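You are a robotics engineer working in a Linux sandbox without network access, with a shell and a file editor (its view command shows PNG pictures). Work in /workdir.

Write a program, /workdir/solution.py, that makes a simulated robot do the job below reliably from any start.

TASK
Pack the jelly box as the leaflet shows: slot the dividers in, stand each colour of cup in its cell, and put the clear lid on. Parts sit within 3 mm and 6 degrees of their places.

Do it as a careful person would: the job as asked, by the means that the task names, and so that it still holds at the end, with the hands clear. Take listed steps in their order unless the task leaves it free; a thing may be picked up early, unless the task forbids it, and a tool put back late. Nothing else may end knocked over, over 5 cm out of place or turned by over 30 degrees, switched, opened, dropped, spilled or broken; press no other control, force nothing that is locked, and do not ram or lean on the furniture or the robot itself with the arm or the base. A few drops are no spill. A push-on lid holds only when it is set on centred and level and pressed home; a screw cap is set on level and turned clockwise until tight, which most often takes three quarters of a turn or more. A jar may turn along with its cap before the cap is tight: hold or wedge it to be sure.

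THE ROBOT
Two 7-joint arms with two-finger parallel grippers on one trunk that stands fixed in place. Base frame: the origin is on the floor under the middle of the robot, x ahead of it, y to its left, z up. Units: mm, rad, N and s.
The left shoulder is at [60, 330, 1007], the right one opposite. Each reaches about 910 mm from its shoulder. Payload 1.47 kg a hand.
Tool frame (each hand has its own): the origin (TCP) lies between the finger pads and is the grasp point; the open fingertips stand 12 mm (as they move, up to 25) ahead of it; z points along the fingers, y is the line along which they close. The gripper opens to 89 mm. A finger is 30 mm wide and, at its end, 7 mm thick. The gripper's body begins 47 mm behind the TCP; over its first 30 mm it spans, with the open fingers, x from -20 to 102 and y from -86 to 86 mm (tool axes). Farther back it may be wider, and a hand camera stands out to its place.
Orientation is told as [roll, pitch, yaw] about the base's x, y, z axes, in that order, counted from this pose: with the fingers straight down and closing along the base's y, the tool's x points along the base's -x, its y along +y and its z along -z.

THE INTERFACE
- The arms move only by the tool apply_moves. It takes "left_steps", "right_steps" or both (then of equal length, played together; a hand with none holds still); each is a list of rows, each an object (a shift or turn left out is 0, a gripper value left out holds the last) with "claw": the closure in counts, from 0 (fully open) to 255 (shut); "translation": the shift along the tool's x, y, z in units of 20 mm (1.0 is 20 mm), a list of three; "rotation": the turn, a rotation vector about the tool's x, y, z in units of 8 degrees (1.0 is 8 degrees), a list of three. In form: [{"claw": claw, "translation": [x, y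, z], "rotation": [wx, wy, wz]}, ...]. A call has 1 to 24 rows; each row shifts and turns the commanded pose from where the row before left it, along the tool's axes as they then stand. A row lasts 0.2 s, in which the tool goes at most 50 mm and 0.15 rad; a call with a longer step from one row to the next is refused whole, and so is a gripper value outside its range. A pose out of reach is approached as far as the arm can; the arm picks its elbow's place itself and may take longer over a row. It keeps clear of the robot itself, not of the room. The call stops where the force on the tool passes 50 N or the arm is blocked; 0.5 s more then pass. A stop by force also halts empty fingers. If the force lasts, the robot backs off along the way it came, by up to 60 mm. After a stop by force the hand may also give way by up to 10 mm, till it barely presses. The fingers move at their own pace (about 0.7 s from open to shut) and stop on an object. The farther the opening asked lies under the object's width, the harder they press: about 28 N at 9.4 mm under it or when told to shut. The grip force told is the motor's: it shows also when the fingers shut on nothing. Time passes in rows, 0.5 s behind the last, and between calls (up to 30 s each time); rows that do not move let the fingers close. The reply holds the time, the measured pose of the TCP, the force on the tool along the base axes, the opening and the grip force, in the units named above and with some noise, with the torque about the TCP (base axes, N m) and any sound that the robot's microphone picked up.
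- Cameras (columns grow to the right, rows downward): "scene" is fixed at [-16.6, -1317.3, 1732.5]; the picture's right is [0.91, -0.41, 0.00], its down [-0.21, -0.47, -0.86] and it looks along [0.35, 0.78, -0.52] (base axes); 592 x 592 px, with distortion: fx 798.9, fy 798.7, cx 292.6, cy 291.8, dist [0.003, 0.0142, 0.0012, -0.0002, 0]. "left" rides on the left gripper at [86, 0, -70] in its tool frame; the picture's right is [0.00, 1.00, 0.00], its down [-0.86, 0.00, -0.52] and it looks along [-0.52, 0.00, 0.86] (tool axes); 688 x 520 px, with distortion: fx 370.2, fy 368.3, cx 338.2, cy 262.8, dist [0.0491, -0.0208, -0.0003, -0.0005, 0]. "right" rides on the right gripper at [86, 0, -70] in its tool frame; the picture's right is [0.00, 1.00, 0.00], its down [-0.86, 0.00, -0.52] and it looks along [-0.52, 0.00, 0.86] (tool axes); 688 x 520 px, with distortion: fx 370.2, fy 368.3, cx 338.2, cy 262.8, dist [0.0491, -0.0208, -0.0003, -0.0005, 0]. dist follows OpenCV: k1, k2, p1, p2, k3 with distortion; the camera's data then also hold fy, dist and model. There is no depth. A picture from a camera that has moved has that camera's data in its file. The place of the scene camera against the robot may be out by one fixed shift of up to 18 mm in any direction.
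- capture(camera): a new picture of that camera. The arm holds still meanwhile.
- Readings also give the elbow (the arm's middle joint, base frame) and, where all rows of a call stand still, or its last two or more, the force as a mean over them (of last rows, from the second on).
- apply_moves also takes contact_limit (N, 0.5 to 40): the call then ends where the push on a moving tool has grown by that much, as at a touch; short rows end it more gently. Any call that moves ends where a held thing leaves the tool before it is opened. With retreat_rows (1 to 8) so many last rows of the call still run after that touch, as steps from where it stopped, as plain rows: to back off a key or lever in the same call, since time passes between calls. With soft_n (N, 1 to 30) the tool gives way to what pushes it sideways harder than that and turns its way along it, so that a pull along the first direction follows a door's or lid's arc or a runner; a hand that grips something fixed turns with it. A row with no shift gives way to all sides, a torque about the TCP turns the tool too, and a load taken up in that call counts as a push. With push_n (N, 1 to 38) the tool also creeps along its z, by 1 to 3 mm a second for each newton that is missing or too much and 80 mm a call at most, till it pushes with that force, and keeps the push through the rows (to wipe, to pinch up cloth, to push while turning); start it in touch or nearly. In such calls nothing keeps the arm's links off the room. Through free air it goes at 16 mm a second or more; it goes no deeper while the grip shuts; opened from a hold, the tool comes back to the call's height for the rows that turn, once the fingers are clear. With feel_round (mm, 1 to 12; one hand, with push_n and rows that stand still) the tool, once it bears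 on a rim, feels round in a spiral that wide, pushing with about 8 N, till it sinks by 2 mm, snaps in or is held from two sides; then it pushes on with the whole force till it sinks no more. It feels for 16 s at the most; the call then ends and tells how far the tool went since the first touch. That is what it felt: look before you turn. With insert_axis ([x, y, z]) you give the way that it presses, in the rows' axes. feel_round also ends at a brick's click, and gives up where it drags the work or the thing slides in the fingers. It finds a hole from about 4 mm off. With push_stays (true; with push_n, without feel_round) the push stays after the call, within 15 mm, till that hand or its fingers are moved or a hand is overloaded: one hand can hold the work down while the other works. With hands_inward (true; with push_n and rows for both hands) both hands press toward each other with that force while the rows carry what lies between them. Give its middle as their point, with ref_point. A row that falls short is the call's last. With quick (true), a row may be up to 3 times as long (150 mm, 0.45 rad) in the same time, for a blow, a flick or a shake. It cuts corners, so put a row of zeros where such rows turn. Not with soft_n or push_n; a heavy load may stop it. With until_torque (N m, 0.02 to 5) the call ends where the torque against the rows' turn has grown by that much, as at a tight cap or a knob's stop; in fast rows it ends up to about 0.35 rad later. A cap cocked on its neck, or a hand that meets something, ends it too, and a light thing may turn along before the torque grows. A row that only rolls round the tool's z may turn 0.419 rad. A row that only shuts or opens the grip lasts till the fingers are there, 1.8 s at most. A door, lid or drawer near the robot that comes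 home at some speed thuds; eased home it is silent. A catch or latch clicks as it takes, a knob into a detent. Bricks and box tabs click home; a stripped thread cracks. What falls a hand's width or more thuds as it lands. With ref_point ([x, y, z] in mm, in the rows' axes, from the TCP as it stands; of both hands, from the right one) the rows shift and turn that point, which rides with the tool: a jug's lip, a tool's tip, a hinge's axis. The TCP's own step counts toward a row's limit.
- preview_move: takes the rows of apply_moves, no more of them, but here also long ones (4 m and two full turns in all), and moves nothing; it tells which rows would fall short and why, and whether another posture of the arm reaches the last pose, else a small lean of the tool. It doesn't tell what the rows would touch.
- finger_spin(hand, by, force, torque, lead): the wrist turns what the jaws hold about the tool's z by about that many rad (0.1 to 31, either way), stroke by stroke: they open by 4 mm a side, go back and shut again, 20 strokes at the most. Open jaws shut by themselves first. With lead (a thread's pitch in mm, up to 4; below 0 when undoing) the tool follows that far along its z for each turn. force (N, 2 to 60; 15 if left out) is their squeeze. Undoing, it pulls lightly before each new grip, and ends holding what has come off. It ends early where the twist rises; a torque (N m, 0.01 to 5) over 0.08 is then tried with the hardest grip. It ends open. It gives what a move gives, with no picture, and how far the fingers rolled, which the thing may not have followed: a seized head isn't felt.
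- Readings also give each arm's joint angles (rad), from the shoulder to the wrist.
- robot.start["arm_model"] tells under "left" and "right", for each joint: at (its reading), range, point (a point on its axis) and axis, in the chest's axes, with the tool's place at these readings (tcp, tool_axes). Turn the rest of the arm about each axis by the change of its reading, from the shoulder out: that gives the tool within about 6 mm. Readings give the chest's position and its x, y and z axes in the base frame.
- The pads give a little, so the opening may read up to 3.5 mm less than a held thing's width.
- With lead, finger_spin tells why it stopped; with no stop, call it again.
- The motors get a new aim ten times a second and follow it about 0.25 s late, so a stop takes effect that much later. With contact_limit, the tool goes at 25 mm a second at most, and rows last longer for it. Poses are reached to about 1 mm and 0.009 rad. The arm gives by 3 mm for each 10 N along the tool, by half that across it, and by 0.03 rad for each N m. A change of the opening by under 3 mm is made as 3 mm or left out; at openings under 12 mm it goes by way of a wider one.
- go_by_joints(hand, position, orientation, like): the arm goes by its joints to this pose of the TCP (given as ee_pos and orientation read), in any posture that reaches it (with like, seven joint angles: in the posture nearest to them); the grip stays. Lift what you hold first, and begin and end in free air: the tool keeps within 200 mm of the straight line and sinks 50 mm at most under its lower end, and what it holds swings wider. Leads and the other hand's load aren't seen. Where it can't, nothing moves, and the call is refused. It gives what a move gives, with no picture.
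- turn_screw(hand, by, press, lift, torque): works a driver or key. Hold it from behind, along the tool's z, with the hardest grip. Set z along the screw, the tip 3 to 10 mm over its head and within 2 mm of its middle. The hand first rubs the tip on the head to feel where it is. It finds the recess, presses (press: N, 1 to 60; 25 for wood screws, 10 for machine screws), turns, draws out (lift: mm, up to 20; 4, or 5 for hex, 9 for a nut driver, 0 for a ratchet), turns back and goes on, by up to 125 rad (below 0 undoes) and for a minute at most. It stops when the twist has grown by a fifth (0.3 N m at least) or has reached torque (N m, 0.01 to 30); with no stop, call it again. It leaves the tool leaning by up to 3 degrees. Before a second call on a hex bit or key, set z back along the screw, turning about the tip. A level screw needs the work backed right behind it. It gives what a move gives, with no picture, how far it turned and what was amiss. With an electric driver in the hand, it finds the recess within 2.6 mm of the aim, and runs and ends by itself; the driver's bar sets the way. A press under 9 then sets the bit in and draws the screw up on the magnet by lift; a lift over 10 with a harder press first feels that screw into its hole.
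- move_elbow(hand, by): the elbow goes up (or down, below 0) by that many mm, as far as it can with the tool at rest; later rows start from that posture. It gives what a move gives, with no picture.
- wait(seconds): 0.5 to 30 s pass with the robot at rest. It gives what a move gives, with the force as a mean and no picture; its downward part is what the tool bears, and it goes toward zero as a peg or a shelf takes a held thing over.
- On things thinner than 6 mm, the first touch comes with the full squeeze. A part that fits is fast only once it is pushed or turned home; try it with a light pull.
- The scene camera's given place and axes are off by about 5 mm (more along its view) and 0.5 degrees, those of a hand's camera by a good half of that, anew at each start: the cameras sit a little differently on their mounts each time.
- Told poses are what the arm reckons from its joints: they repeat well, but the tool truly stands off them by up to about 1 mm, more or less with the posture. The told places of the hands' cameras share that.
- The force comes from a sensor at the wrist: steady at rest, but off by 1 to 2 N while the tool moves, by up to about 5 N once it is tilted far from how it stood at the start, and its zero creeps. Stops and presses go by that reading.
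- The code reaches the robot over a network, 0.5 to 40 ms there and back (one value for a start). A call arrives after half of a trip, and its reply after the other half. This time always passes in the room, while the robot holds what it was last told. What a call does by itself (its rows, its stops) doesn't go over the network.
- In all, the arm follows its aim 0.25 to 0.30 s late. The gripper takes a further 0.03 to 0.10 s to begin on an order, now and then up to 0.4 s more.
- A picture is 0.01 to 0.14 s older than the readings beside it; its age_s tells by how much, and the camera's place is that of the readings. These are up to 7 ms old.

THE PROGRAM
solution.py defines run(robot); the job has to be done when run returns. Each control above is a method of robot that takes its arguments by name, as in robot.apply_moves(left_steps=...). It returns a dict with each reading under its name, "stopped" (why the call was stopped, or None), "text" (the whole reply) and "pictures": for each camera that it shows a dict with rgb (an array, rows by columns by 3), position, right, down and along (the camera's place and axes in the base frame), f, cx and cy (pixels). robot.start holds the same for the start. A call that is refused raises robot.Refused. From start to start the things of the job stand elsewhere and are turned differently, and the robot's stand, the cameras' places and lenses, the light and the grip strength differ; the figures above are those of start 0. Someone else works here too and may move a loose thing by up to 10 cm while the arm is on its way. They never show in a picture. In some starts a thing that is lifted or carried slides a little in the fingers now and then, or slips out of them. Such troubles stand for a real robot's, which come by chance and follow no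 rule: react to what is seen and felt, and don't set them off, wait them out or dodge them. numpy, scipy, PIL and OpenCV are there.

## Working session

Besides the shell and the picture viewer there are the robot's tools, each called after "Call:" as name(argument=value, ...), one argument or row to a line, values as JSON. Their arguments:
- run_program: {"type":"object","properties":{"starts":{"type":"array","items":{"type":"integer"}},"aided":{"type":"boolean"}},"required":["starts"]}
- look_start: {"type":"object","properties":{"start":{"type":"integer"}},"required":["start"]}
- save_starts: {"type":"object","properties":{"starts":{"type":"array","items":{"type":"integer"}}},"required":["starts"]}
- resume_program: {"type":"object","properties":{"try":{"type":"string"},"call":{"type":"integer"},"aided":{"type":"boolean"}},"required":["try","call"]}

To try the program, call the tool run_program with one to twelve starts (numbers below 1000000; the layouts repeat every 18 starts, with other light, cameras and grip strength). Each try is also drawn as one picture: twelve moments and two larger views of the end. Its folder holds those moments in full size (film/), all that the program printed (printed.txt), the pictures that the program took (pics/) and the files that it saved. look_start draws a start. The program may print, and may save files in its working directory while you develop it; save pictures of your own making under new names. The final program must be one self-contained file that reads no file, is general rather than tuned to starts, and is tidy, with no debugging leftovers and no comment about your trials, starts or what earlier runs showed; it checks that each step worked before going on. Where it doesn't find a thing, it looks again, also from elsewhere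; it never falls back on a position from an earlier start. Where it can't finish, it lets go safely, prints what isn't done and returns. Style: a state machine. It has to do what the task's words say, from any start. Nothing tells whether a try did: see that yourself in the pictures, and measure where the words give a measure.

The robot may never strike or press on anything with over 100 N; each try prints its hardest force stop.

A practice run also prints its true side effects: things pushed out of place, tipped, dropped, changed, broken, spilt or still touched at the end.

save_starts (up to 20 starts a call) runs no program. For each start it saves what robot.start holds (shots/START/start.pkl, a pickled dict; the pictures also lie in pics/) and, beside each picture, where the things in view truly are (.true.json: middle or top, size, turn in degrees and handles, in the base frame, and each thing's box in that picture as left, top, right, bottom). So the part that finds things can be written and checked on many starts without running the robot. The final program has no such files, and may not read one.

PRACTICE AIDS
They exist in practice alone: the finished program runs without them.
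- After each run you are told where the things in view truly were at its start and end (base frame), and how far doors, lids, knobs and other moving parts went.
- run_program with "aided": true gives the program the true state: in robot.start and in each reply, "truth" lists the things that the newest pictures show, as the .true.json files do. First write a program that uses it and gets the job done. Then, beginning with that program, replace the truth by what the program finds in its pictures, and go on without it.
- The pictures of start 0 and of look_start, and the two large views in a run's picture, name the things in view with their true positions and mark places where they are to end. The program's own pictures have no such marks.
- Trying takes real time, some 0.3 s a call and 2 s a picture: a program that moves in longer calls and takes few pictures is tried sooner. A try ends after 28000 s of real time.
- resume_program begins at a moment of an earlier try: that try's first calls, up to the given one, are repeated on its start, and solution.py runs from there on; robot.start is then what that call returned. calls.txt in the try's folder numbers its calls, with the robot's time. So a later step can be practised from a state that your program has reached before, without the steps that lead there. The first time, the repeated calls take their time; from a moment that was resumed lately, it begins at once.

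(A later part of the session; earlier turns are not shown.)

View /workdir/tmp/m.png

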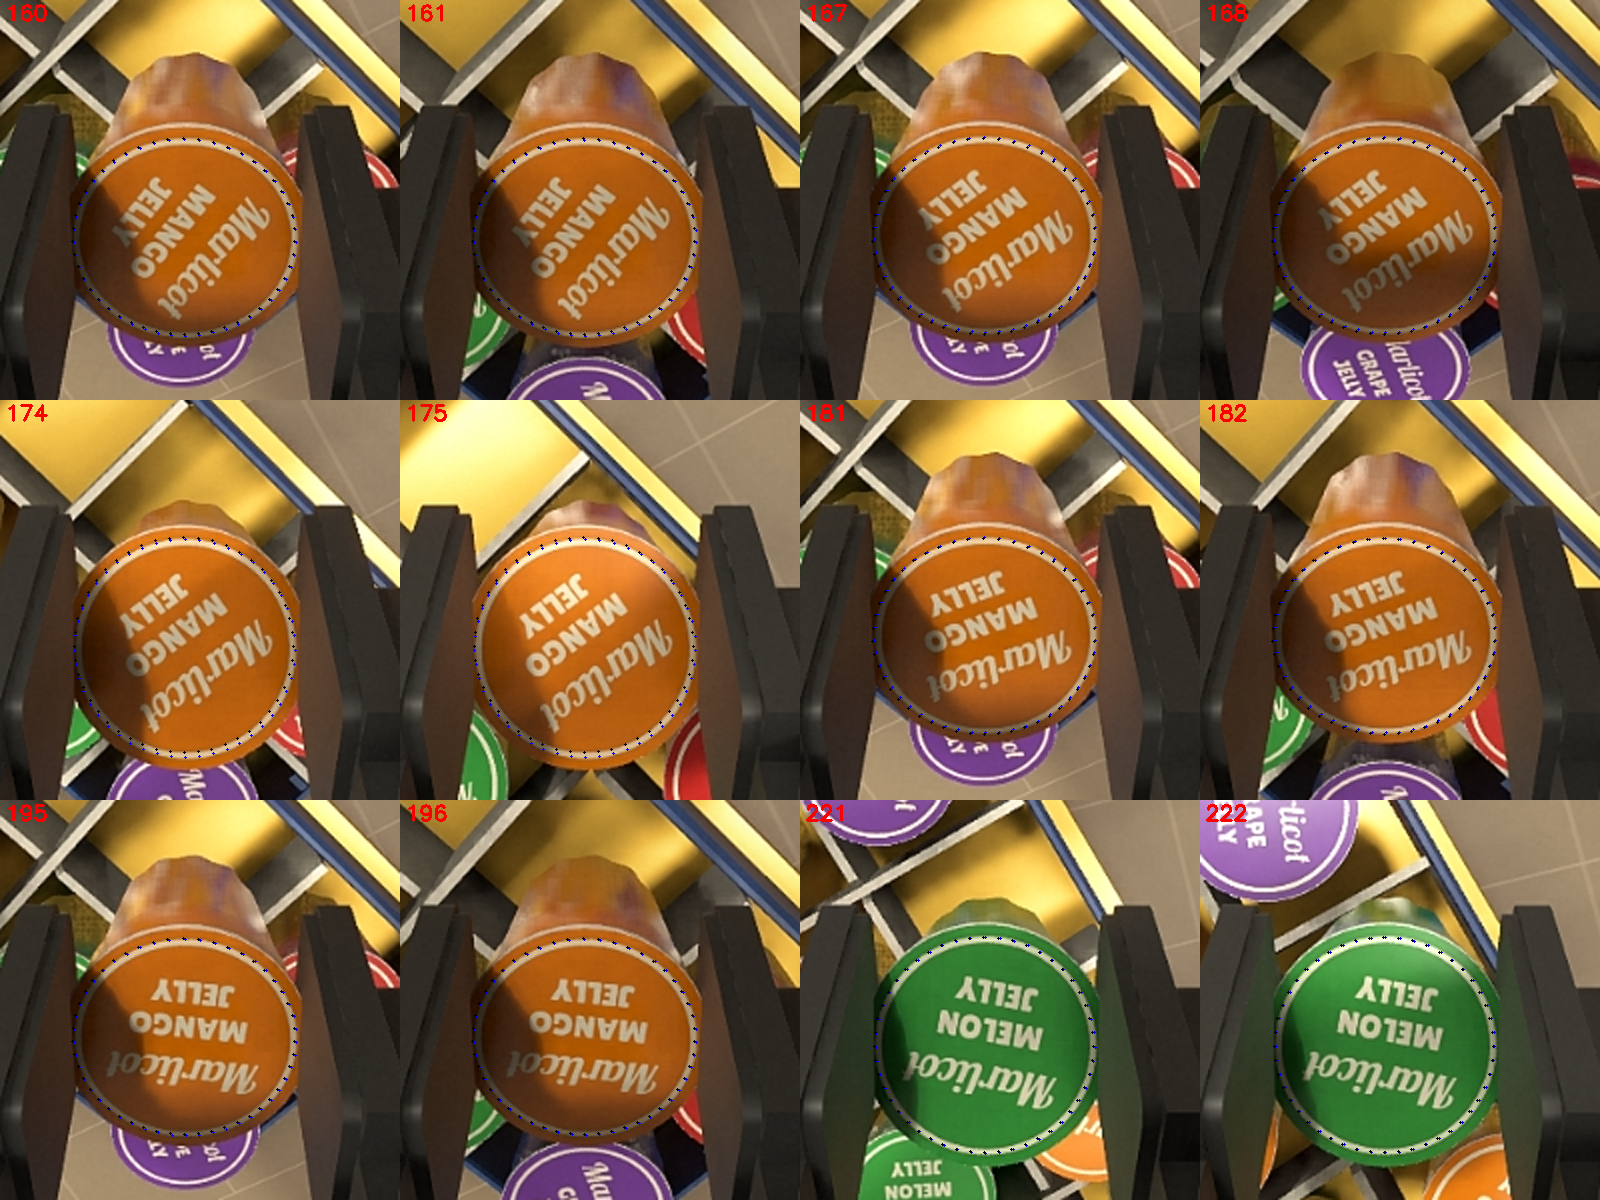

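```bash
cd /workdir; wc -l dev/p*.py solution.py
```

```text
   161 dev/p1_core.py
   117 dev/p2_picture.py
   179 dev/p3_fit.py
    60 dev/p4_stereo.py
   494 dev/p5_things.py
   314 dev/p6_find.py
   207 dev/p7_arm.py
   184 dev/p8_plan.py
   587 dev/p9_job.py
  2263 solution.py
  4566 total
```

```bash
cd /workdir; grep -n "refit_held" -r dev/p*.py; grep -n "^class \|^def \|    def " dev/p*.py
```

```text
dev/p5_things.py:261:    def refit_held(self, picture):
dev/p5_things.py:375:    def refit_held(self, picture):
dev/p5_things.py:485:    def refit_held(self, picture):
dev/p9_job.py:429:        fit = arm.carried().refit_held(picture)
dev/p1_core.py:18:class Setback(Exception):
dev/p1_core.py:24:def turn(vector):
dev/p1_core.py:29:def turn_vector(matrix):
dev/p1_core.py:33:def frame(position=(0, 0, 0), axes=None):
dev/p1_core.py:42:def flat(x, y, z, yaw=0.0):
dev/p1_core.py:47:def inverse(pose):
dev/p1_core.py:51:def carry(pose, points):
dev/p1_core.py:56:def shifted(pose, by):
dev/p1_core.py:60:def raised(poses, height):
dev/p1_core.py:68:def twist(six):
dev/p1_core.py:73:def yaw_of(pose):
dev/p1_core.py:77:def wrap(angle, period=2 * np.pi):
dev/p1_core.py:81:def gap_between(a, b):
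dev/p1_core.py:86:def pointing(yaw, lean=0.0):
dev/p1_core.py:93:class Linkage:
dev/p1_core.py:96:    def __init__(self, model, chest):
dev/p1_core.py:106:    def forward(self, joints):
dev/p1_core.py:124:    def solve(self, poses, seeds=None, margin=0.15):
dev/p1_core.py:147:    def _error(self, joints, poses):
dev/p1_core.py:154:    def _seeds(self, poses):
dev/p2_picture.py:5:class Camera:
dev/p2_picture.py:8:    def __init__(self, mount):
dev/p2_picture.py:12:class Picture:
dev/p2_picture.py:15:    def __init__(self, data, camera, tool, opening):
dev/p2_picture.py:26:    def told_pose(data):
dev/p2_picture.py:31:    def eye(self):
dev/p2_picture.py:34:    def project(self, points, eye=None):
dev/p2_picture.py:48:    def matrix(self):
dev/p2_picture.py:51:    def within(self, pixels, border=2):
dev/p2_picture.py:54:    def shows(self, pixels):
dev/p2_picture.py:59:    def colours(self, pixels):
dev/p2_picture.py:68:    def mask(self, blocks):
dev/p2_picture.py:84:def ramp(values, zero, one):
dev/p2_picture.py:88:def likeness(colours, name):
dev/p2_picture.py:101:def blueness(colours):
dev/p2_picture.py:106:def whiteness(colours):
dev/p2_picture.py:110:def white_lines(image):
dev/p2_picture.py:115:def pallor(colours):
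dev/p3_fit.py:5:def block(x, y, z, pose=None):
dev/p3_fit.py:11:def placed(pose, blocks):
dev/p3_fit.py:15:def behind(blocks, eye, points, through=False):
dev/p3_fit.py:29:def block_outline(blocks, eye, spacing=4.0):
dev/p3_fit.py:53:def outline_in(picture, thing, pose, hiding, border):
dev/p3_fit.py:66:def best_shift(pictures, thing, pose, shifts, width, hiding=()):
dev/p3_fit.py:78:def grid(reach, step, heights=(0,)):
dev/p3_fit.py:83:def find_edges(picture, pixels, normals, cue, reach):
dev/p3_fit.py:85:    def profile(offsets):
dev/p3_fit.py:102:class Fit:
dev/p3_fit.py:105:    def __init__(self, pose, seen, hits):
dev/p3_fit.py:109:    def in_all(self):
dev/p3_fit.py:114:def match_edges(picture, thing, pose, reach, hiding):
dev/p3_fit.py:124:def fit_outline(pictures, thing, pose, slack, reaches, hiding=(), mount_slack=np.zeros(6), starts=None):
dev/p3_fit.py:137:    def misses(values):
dev/p3_fit.py:164:def tip_reach(opening):
dev/p3_fit.py:169:def finger_blocks(opening, grow=0.0):
dev/p4_stereo.py:5:class DepthMap:
dev/p4_stereo.py:8:    def __init__(self, first, second):
dev/p4_stereo.py:29:    def points(self):
dev/p4_stereo.py:35:    def lead(self, points):
dev/p4_stereo.py:45:def table_level(points):
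dev/p4_stereo.py:52:def agreed_points(maps):
dev/p5_things.py:12:def block_distance(blocks, points):
dev/p5_things.py:20:def post_distance(points, radius, low, high):
dev/p5_things.py:27:def block_skin(blocks, spacing):
dev/p5_things.py:37:def straight(start, end, outward, count):
dev/p5_things.py:44:def joined(parts):
dev/p5_things.py:48:class Grip:
dev/p5_things.py:53:    def __init__(self, cost, point, yaw, lean, depth, aside, width, wide, tight, loose):
dev/p5_things.py:61:class Pinch(Grip):
dev/p5_things.py:66:    def __init__(self, cost, along, yaw, lean):
dev/p5_things.py:71:class Press(Grip):
dev/p5_things.py:74:    def __init__(self, yaw, lean):
dev/p5_things.py:79:def depth_for(drop, lean, aside=0.0):
dev/p5_things.py:84:class Thing:
dev/p5_things.py:96:    def __init__(self, pose):
dev/p5_things.py:99:    def distance(self, points):
dev/p5_things.py:102:    def near(self, points, within):
dev/p5_things.py:106:    def covers(self):
dev/p5_things.py:110:    def spins(self, pose):
dev/p5_things.py:114:    def other_grips(self):
dev/p5_things.py:118:    def skin(self):
dev/p5_things.py:121:    def middle(self):
dev/p5_things.py:124:    def tilt(self):
dev/p5_things.py:128:class Board(Thing):
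dev/p5_things.py:132:    def outlines(self, eye):
dev/p5_things.py:135:    def top(self):
dev/p5_things.py:138:    def inset(self, points):
dev/p5_things.py:143:class Holder(Thing):
dev/p5_things.py:149:    def holds(self, points):
dev/p5_things.py:153:class Box(Thing):
dev/p5_things.py:162:    def outlines(self, eye):
dev/p5_things.py:168:    def holds(self, points):
dev/p5_things.py:171:    def refit(self, pictures, hiding):
dev/p5_things.py:175:    def places():
dev/p5_things.py:184:class Divider(Thing):
dev/p5_things.py:190:    def __init__(self, pose, name):
dev/p5_things.py:195:    def fallen(self):
dev/p5_things.py:198:    def grips(self):
dev/p5_things.py:203:    def other_grips(self):
dev/p5_things.py:207:    def pinches(self):
dev/p5_things.py:214:    def presses():
dev/p5_things.py:217:    def find_top(self, pictures):
dev/p5_things.py:222:        def notched(pose):
dev/p5_things.py:230:    def find_twist(self, pictures, hiding):
dev/p5_things.py:238:    def fit_fallen(self, pictures, pose, reaches, hiding):
dev/p5_things.py:248:    def refit(self, pictures, hiding):
dev/p5_things.py:261:    def refit_held(self, picture):
dev/p5_things.py:280:        def corner(height):
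dev/p5_things.py:293:    def outlines(self, eye):
dev/p5_things.py:305:class Ring:
dev/p5_things.py:310:    def __init__(self, middle, squeezed=False):
dev/p5_things.py:313:    def at(self, share):
dev/p5_things.py:317:    def outlines(self, eye):
dev/p5_things.py:322:class Cup(Thing):
dev/p5_things.py:329:    def __init__(self, pose, colour):
dev/p5_things.py:333:    def distance(self, points):
dev/p5_things.py:337:    def spins(self, pose):
dev/p5_things.py:340:    def skin(self):
dev/p5_things.py:343:    def grips(self):
dev/p5_things.py:351:    def other_grips(self):
dev/p5_things.py:363:    def refit(self, pictures, hiding):
dev/p5_things.py:375:    def refit_held(self, picture):
dev/p5_things.py:398:    def body_cue(self, colours):
dev/p5_things.py:401:    def label_cue(self, colours):
dev/p5_things.py:404:    def outlines(self, eye):
dev/p5_things.py:417:    def fillings(self, pictures):
dev/p5_things.py:433:    def silhouette(self, eye):
dev/p5_things.py:448:    def lying(cls, x, y, level, heading, tilt=prone):
dev/p5_things.py:455:class RoughCup(Cup):
dev/p5_things.py:458:    def outlines(self, eye):
dev/p5_things.py:463:class Lid(Thing):
dev/p5_things.py:471:    def distance(self, points):
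dev/p5_things.py:474:    def covers(self):
dev/p5_things.py:477:    def grips(self):
dev/p5_things.py:482:    def refit(self, pictures, hiding):
dev/p5_things.py:485:    def refit_held(self, picture):
dev/p5_things.py:488:    def cue(self, colours):
dev/p5_things.py:491:    def outlines(self, eye):
dev/p6_find.py:9:class TopView:
dev/p6_find.py:12:    def __init__(self, pictures, level, area=WORK_AREA, step=3.0):
dev/p6_find.py:22:    def mean(self, measure, unseen=0.0):
dev/p6_find.py:29:    def like(self, name):
dev/p6_find.py:32:    def peaks(self, image, least):
dev/p6_find.py:37:    def discs(self, radius):
dev/p6_find.py:46:    def matches(self, image, strokes):
dev/p6_find.py:63:def dashes(*spans):
dev/p6_find.py:69:def loop(x, y):
dev/p6_find.py:75:def find_box(pictures, level, area=WORK_AREA, hiding=()):
dev/p6_find.py:84:def calibrate(pictures, box, level_slack):
dev/p6_find.py:102:def find_board(pictures, level):
dev/p6_find.py:109:def find_holder(pictures, board, box):
dev/p6_find.py:118:def find_lid(pictures, level):
dev/p6_find.py:131:def find_dividers(pictures, room, wanted):
dev/p6_find.py:148:def dividers_in_holder(pictures, holder, names):
dev/p6_find.py:172:def white_spaces(pictures, points, known):
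dev/p6_find.py:184:def breed(space, seeds, parts, sway):
dev/p6_find.py:201:def find_dropped_divider(pictures, room, name):
dev/p6_find.py:233:def find_cups(pictures, board, box, seated):
dev/p6_find.py:239:    def missing(colour):
dev/p6_find.py:242:    def unclaimed(point):
dev/p6_find.py:245:    def admit(found, least, anywhere):
dev/p6_find.py:264:def showing(pictures, spot):
dev/p6_find.py:268:def ground_at(spot, board, box):
dev/p6_find.py:273:def colour_agrees(pictures, cup):
dev/p6_find.py:279:def best_cup(pictures, colour, poses, reach):
dev/p6_find.py:286:def labelled_cup(pictures, spot, board, box):
dev/p6_find.py:292:def cup_at(pictures, colour, spot, board, box):
dev/p6_find.py:298:def search_cup(pictures, guess, room):
dev/p7_arm.py:5:class Arm:
dev/p7_arm.py:6:    def __init__(self, robot, side):
dev/p7_arm.py:17:    def _read(self, reply):
dev/p7_arm.py:18:        def own(name):
dev/p7_arm.py:29:    def _rows(self, rows, **limits):
dev/p7_arm.py:32:    def glide(self, goal, pace=20.0, **limits):
dev/p7_arm.py:44:    def weigh(self):
dev/p7_arm.py:49:    def lower(self, goal, force, free):
dev/p7_arm.py:53:        def burden():
dev/p7_arm.py:68:    def rise(self, height, pace=15.0):
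dev/p7_arm.py:71:    def swing(self, joints):
dev/p7_arm.py:81:    def set_opening(self, width):
dev/p7_arm.py:85:    def look(self):
dev/p7_arm.py:91:    def holds(self):
dev/p7_arm.py:95:    def carried(self):
dev/p7_arm.py:109:def hand_skin(opening):
dev/p7_arm.py:117:class Clutter:
dev/p7_arm.py:122:    def __init__(self, points, level, known):
dev/p7_arm.py:139:    def depth_in(region):
dev/p7_arm.py:147:    def distance(self, points):
dev/p7_arm.py:151:class Room:
dev/p7_arm.py:156:    def __init__(self, arms, floor):
dev/p7_arm.py:161:    def solids(self):
dev/p7_arm.py:164:    def map_clutter(self, points):
dev/p7_arm.py:171:    def covers(self, *ignored):
dev/p7_arm.py:174:    def distance(self, points, ignored=()):
dev/p7_arm.py:187:    def hand_room(self, arm, poses, opening, ignored=(), load=None):
dev/p7_arm.py:203:    def arm_room(self, arm, joints):
dev/p8_plan.py:8:def rate(room, arm, poses, opening, hover=0.0, ignored=()):
dev/p8_plan.py:25:def route(room, arm, goal):
dev/p8_plan.py:31:    def spare(joints):
dev/p8_plan.py:54:def travel(room, arm, goal):
dev/p8_plan.py:59:def viewpoint(room, arm, target, spot=(24, 0, 120), yaw=None, period=2 * np.pi, ignored=()):
dev/p8_plan.py:81:class Move:
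dev/p8_plan.py:84:    def __init__(self, cost, arm, thing, grip, grips, goals):
dev/p8_plan.py:88:def tool_poses(thing, pose, grip_pose):
dev/p8_plan.py:93:def best_pose(room, arm, thing, goals, grip_pose, opening, ignored=()):
dev/p8_plan.py:101:def plan_move(room, arms, thing, grips, goals):
dev/p8_plan.py:115:def free_spots(room, arms, thing, footprint, berth):
dev/p8_plan.py:137:def resting_places(room, arms, thing, stage):
dev/p8_plan.py:149:def cup_places(room, arms, cup, stage):
dev/p8_plan.py:162:def open_ground(room, arm, thing):
dev/p8_plan.py:181:def meeting_places(room, giver):
dev/p9_job.py:15:def tool_yaw(pose):
dev/p9_job.py:19:class Job:
dev/p9_job.py:22:    def __init__(self, robot):
dev/p9_job.py:32:    def run(self):
dev/p9_job.py:48:    def park(self, arm):
dev/p9_job.py:53:    def other(self):
dev/p9_job.py:56:    def take_over(self, arm):
dev/p9_job.py:61:    def look_at(self, target, **wishes):
dev/p9_job.py:68:    def look_twice(self, thing, yaw, height=120):
dev/p9_job.py:74:    def put_box(self, pose):
dev/p9_job.py:83:    def loose(self):
dev/p9_job.py:86:    def unseat(self, things):
dev/p9_job.py:89:    def goal_of(self, index):
dev/p9_job.py:92:    def goals(self):
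dev/p9_job.py:95:    def place_of(self, thing):
dev/p9_job.py:102:    def is_seated(self, thing, index, within):
dev/p9_job.py:111:    def survey(self):
dev/p9_job.py:131:    def survey_points(self):
dev/p9_job.py:134:    def find_table(self):
dev/p9_job.py:146:    def calibrate_cameras(self):
dev/p9_job.py:162:    def feel_floor(self):
dev/p9_job.py:180:    def recognise(self):
dev/p9_job.py:201:    def look_closer(self):
dev/p9_job.py:219:    def open_places(self):
dev/p9_job.py:224:    def choose(self):
dev/p9_job.py:251:    def adopt(self, plans, passing=False):
dev/p9_job.py:262:    def plan_packing(self, arms, pool, wanted):
dev/p9_job.py:268:    def plan_resting(self, arms, pool):
dev/p9_job.py:274:    def plan_passing(self, pool):
dev/p9_job.py:279:    def plan_dragging(self, pool):
dev/p9_job.py:284:    def plan_clearing(self, pool):
dev/p9_job.py:296:    def find_twists(self, pictures):
dev/p9_job.py:301:    def measure(self, thing, pictures):
dev/p9_job.py:309:    def inspect(self):
dev/p9_job.py:335:    def drag(self):
dev/p9_job.py:350:    def grasp(self):
dev/p9_job.py:377:    def straighten(self):
dev/p9_job.py:386:    def lift(self):
dev/p9_job.py:399:    def hand_over(self):
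dev/p9_job.py:408:    def check_box(self, picture):
dev/p9_job.py:416:    def measure_box(self, pictures):
dev/p9_job.py:420:    def hold_over(self, height):
dev/p9_job.py:441:    def carry(self):
dev/p9_job.py:457:    def align(self):
dev/p9_job.py:467:    def search_box(self):
dev/p9_job.py:478:    def set_down(self):
dev/p9_job.py:502:    def let_go(self):
dev/p9_job.py:511:    def confirm(self, thing, pictures):
dev/p9_job.py:519:    def verify(self):
dev/p9_job.py:525:    def check_contents(self):
dev/p9_job.py:549:    def recover(self):
dev/p9_job.py:566:    def give_up(self):
dev/p9_job.py:580:    def finish(self):
dev/p9_job.py:586:def run(robot):
```

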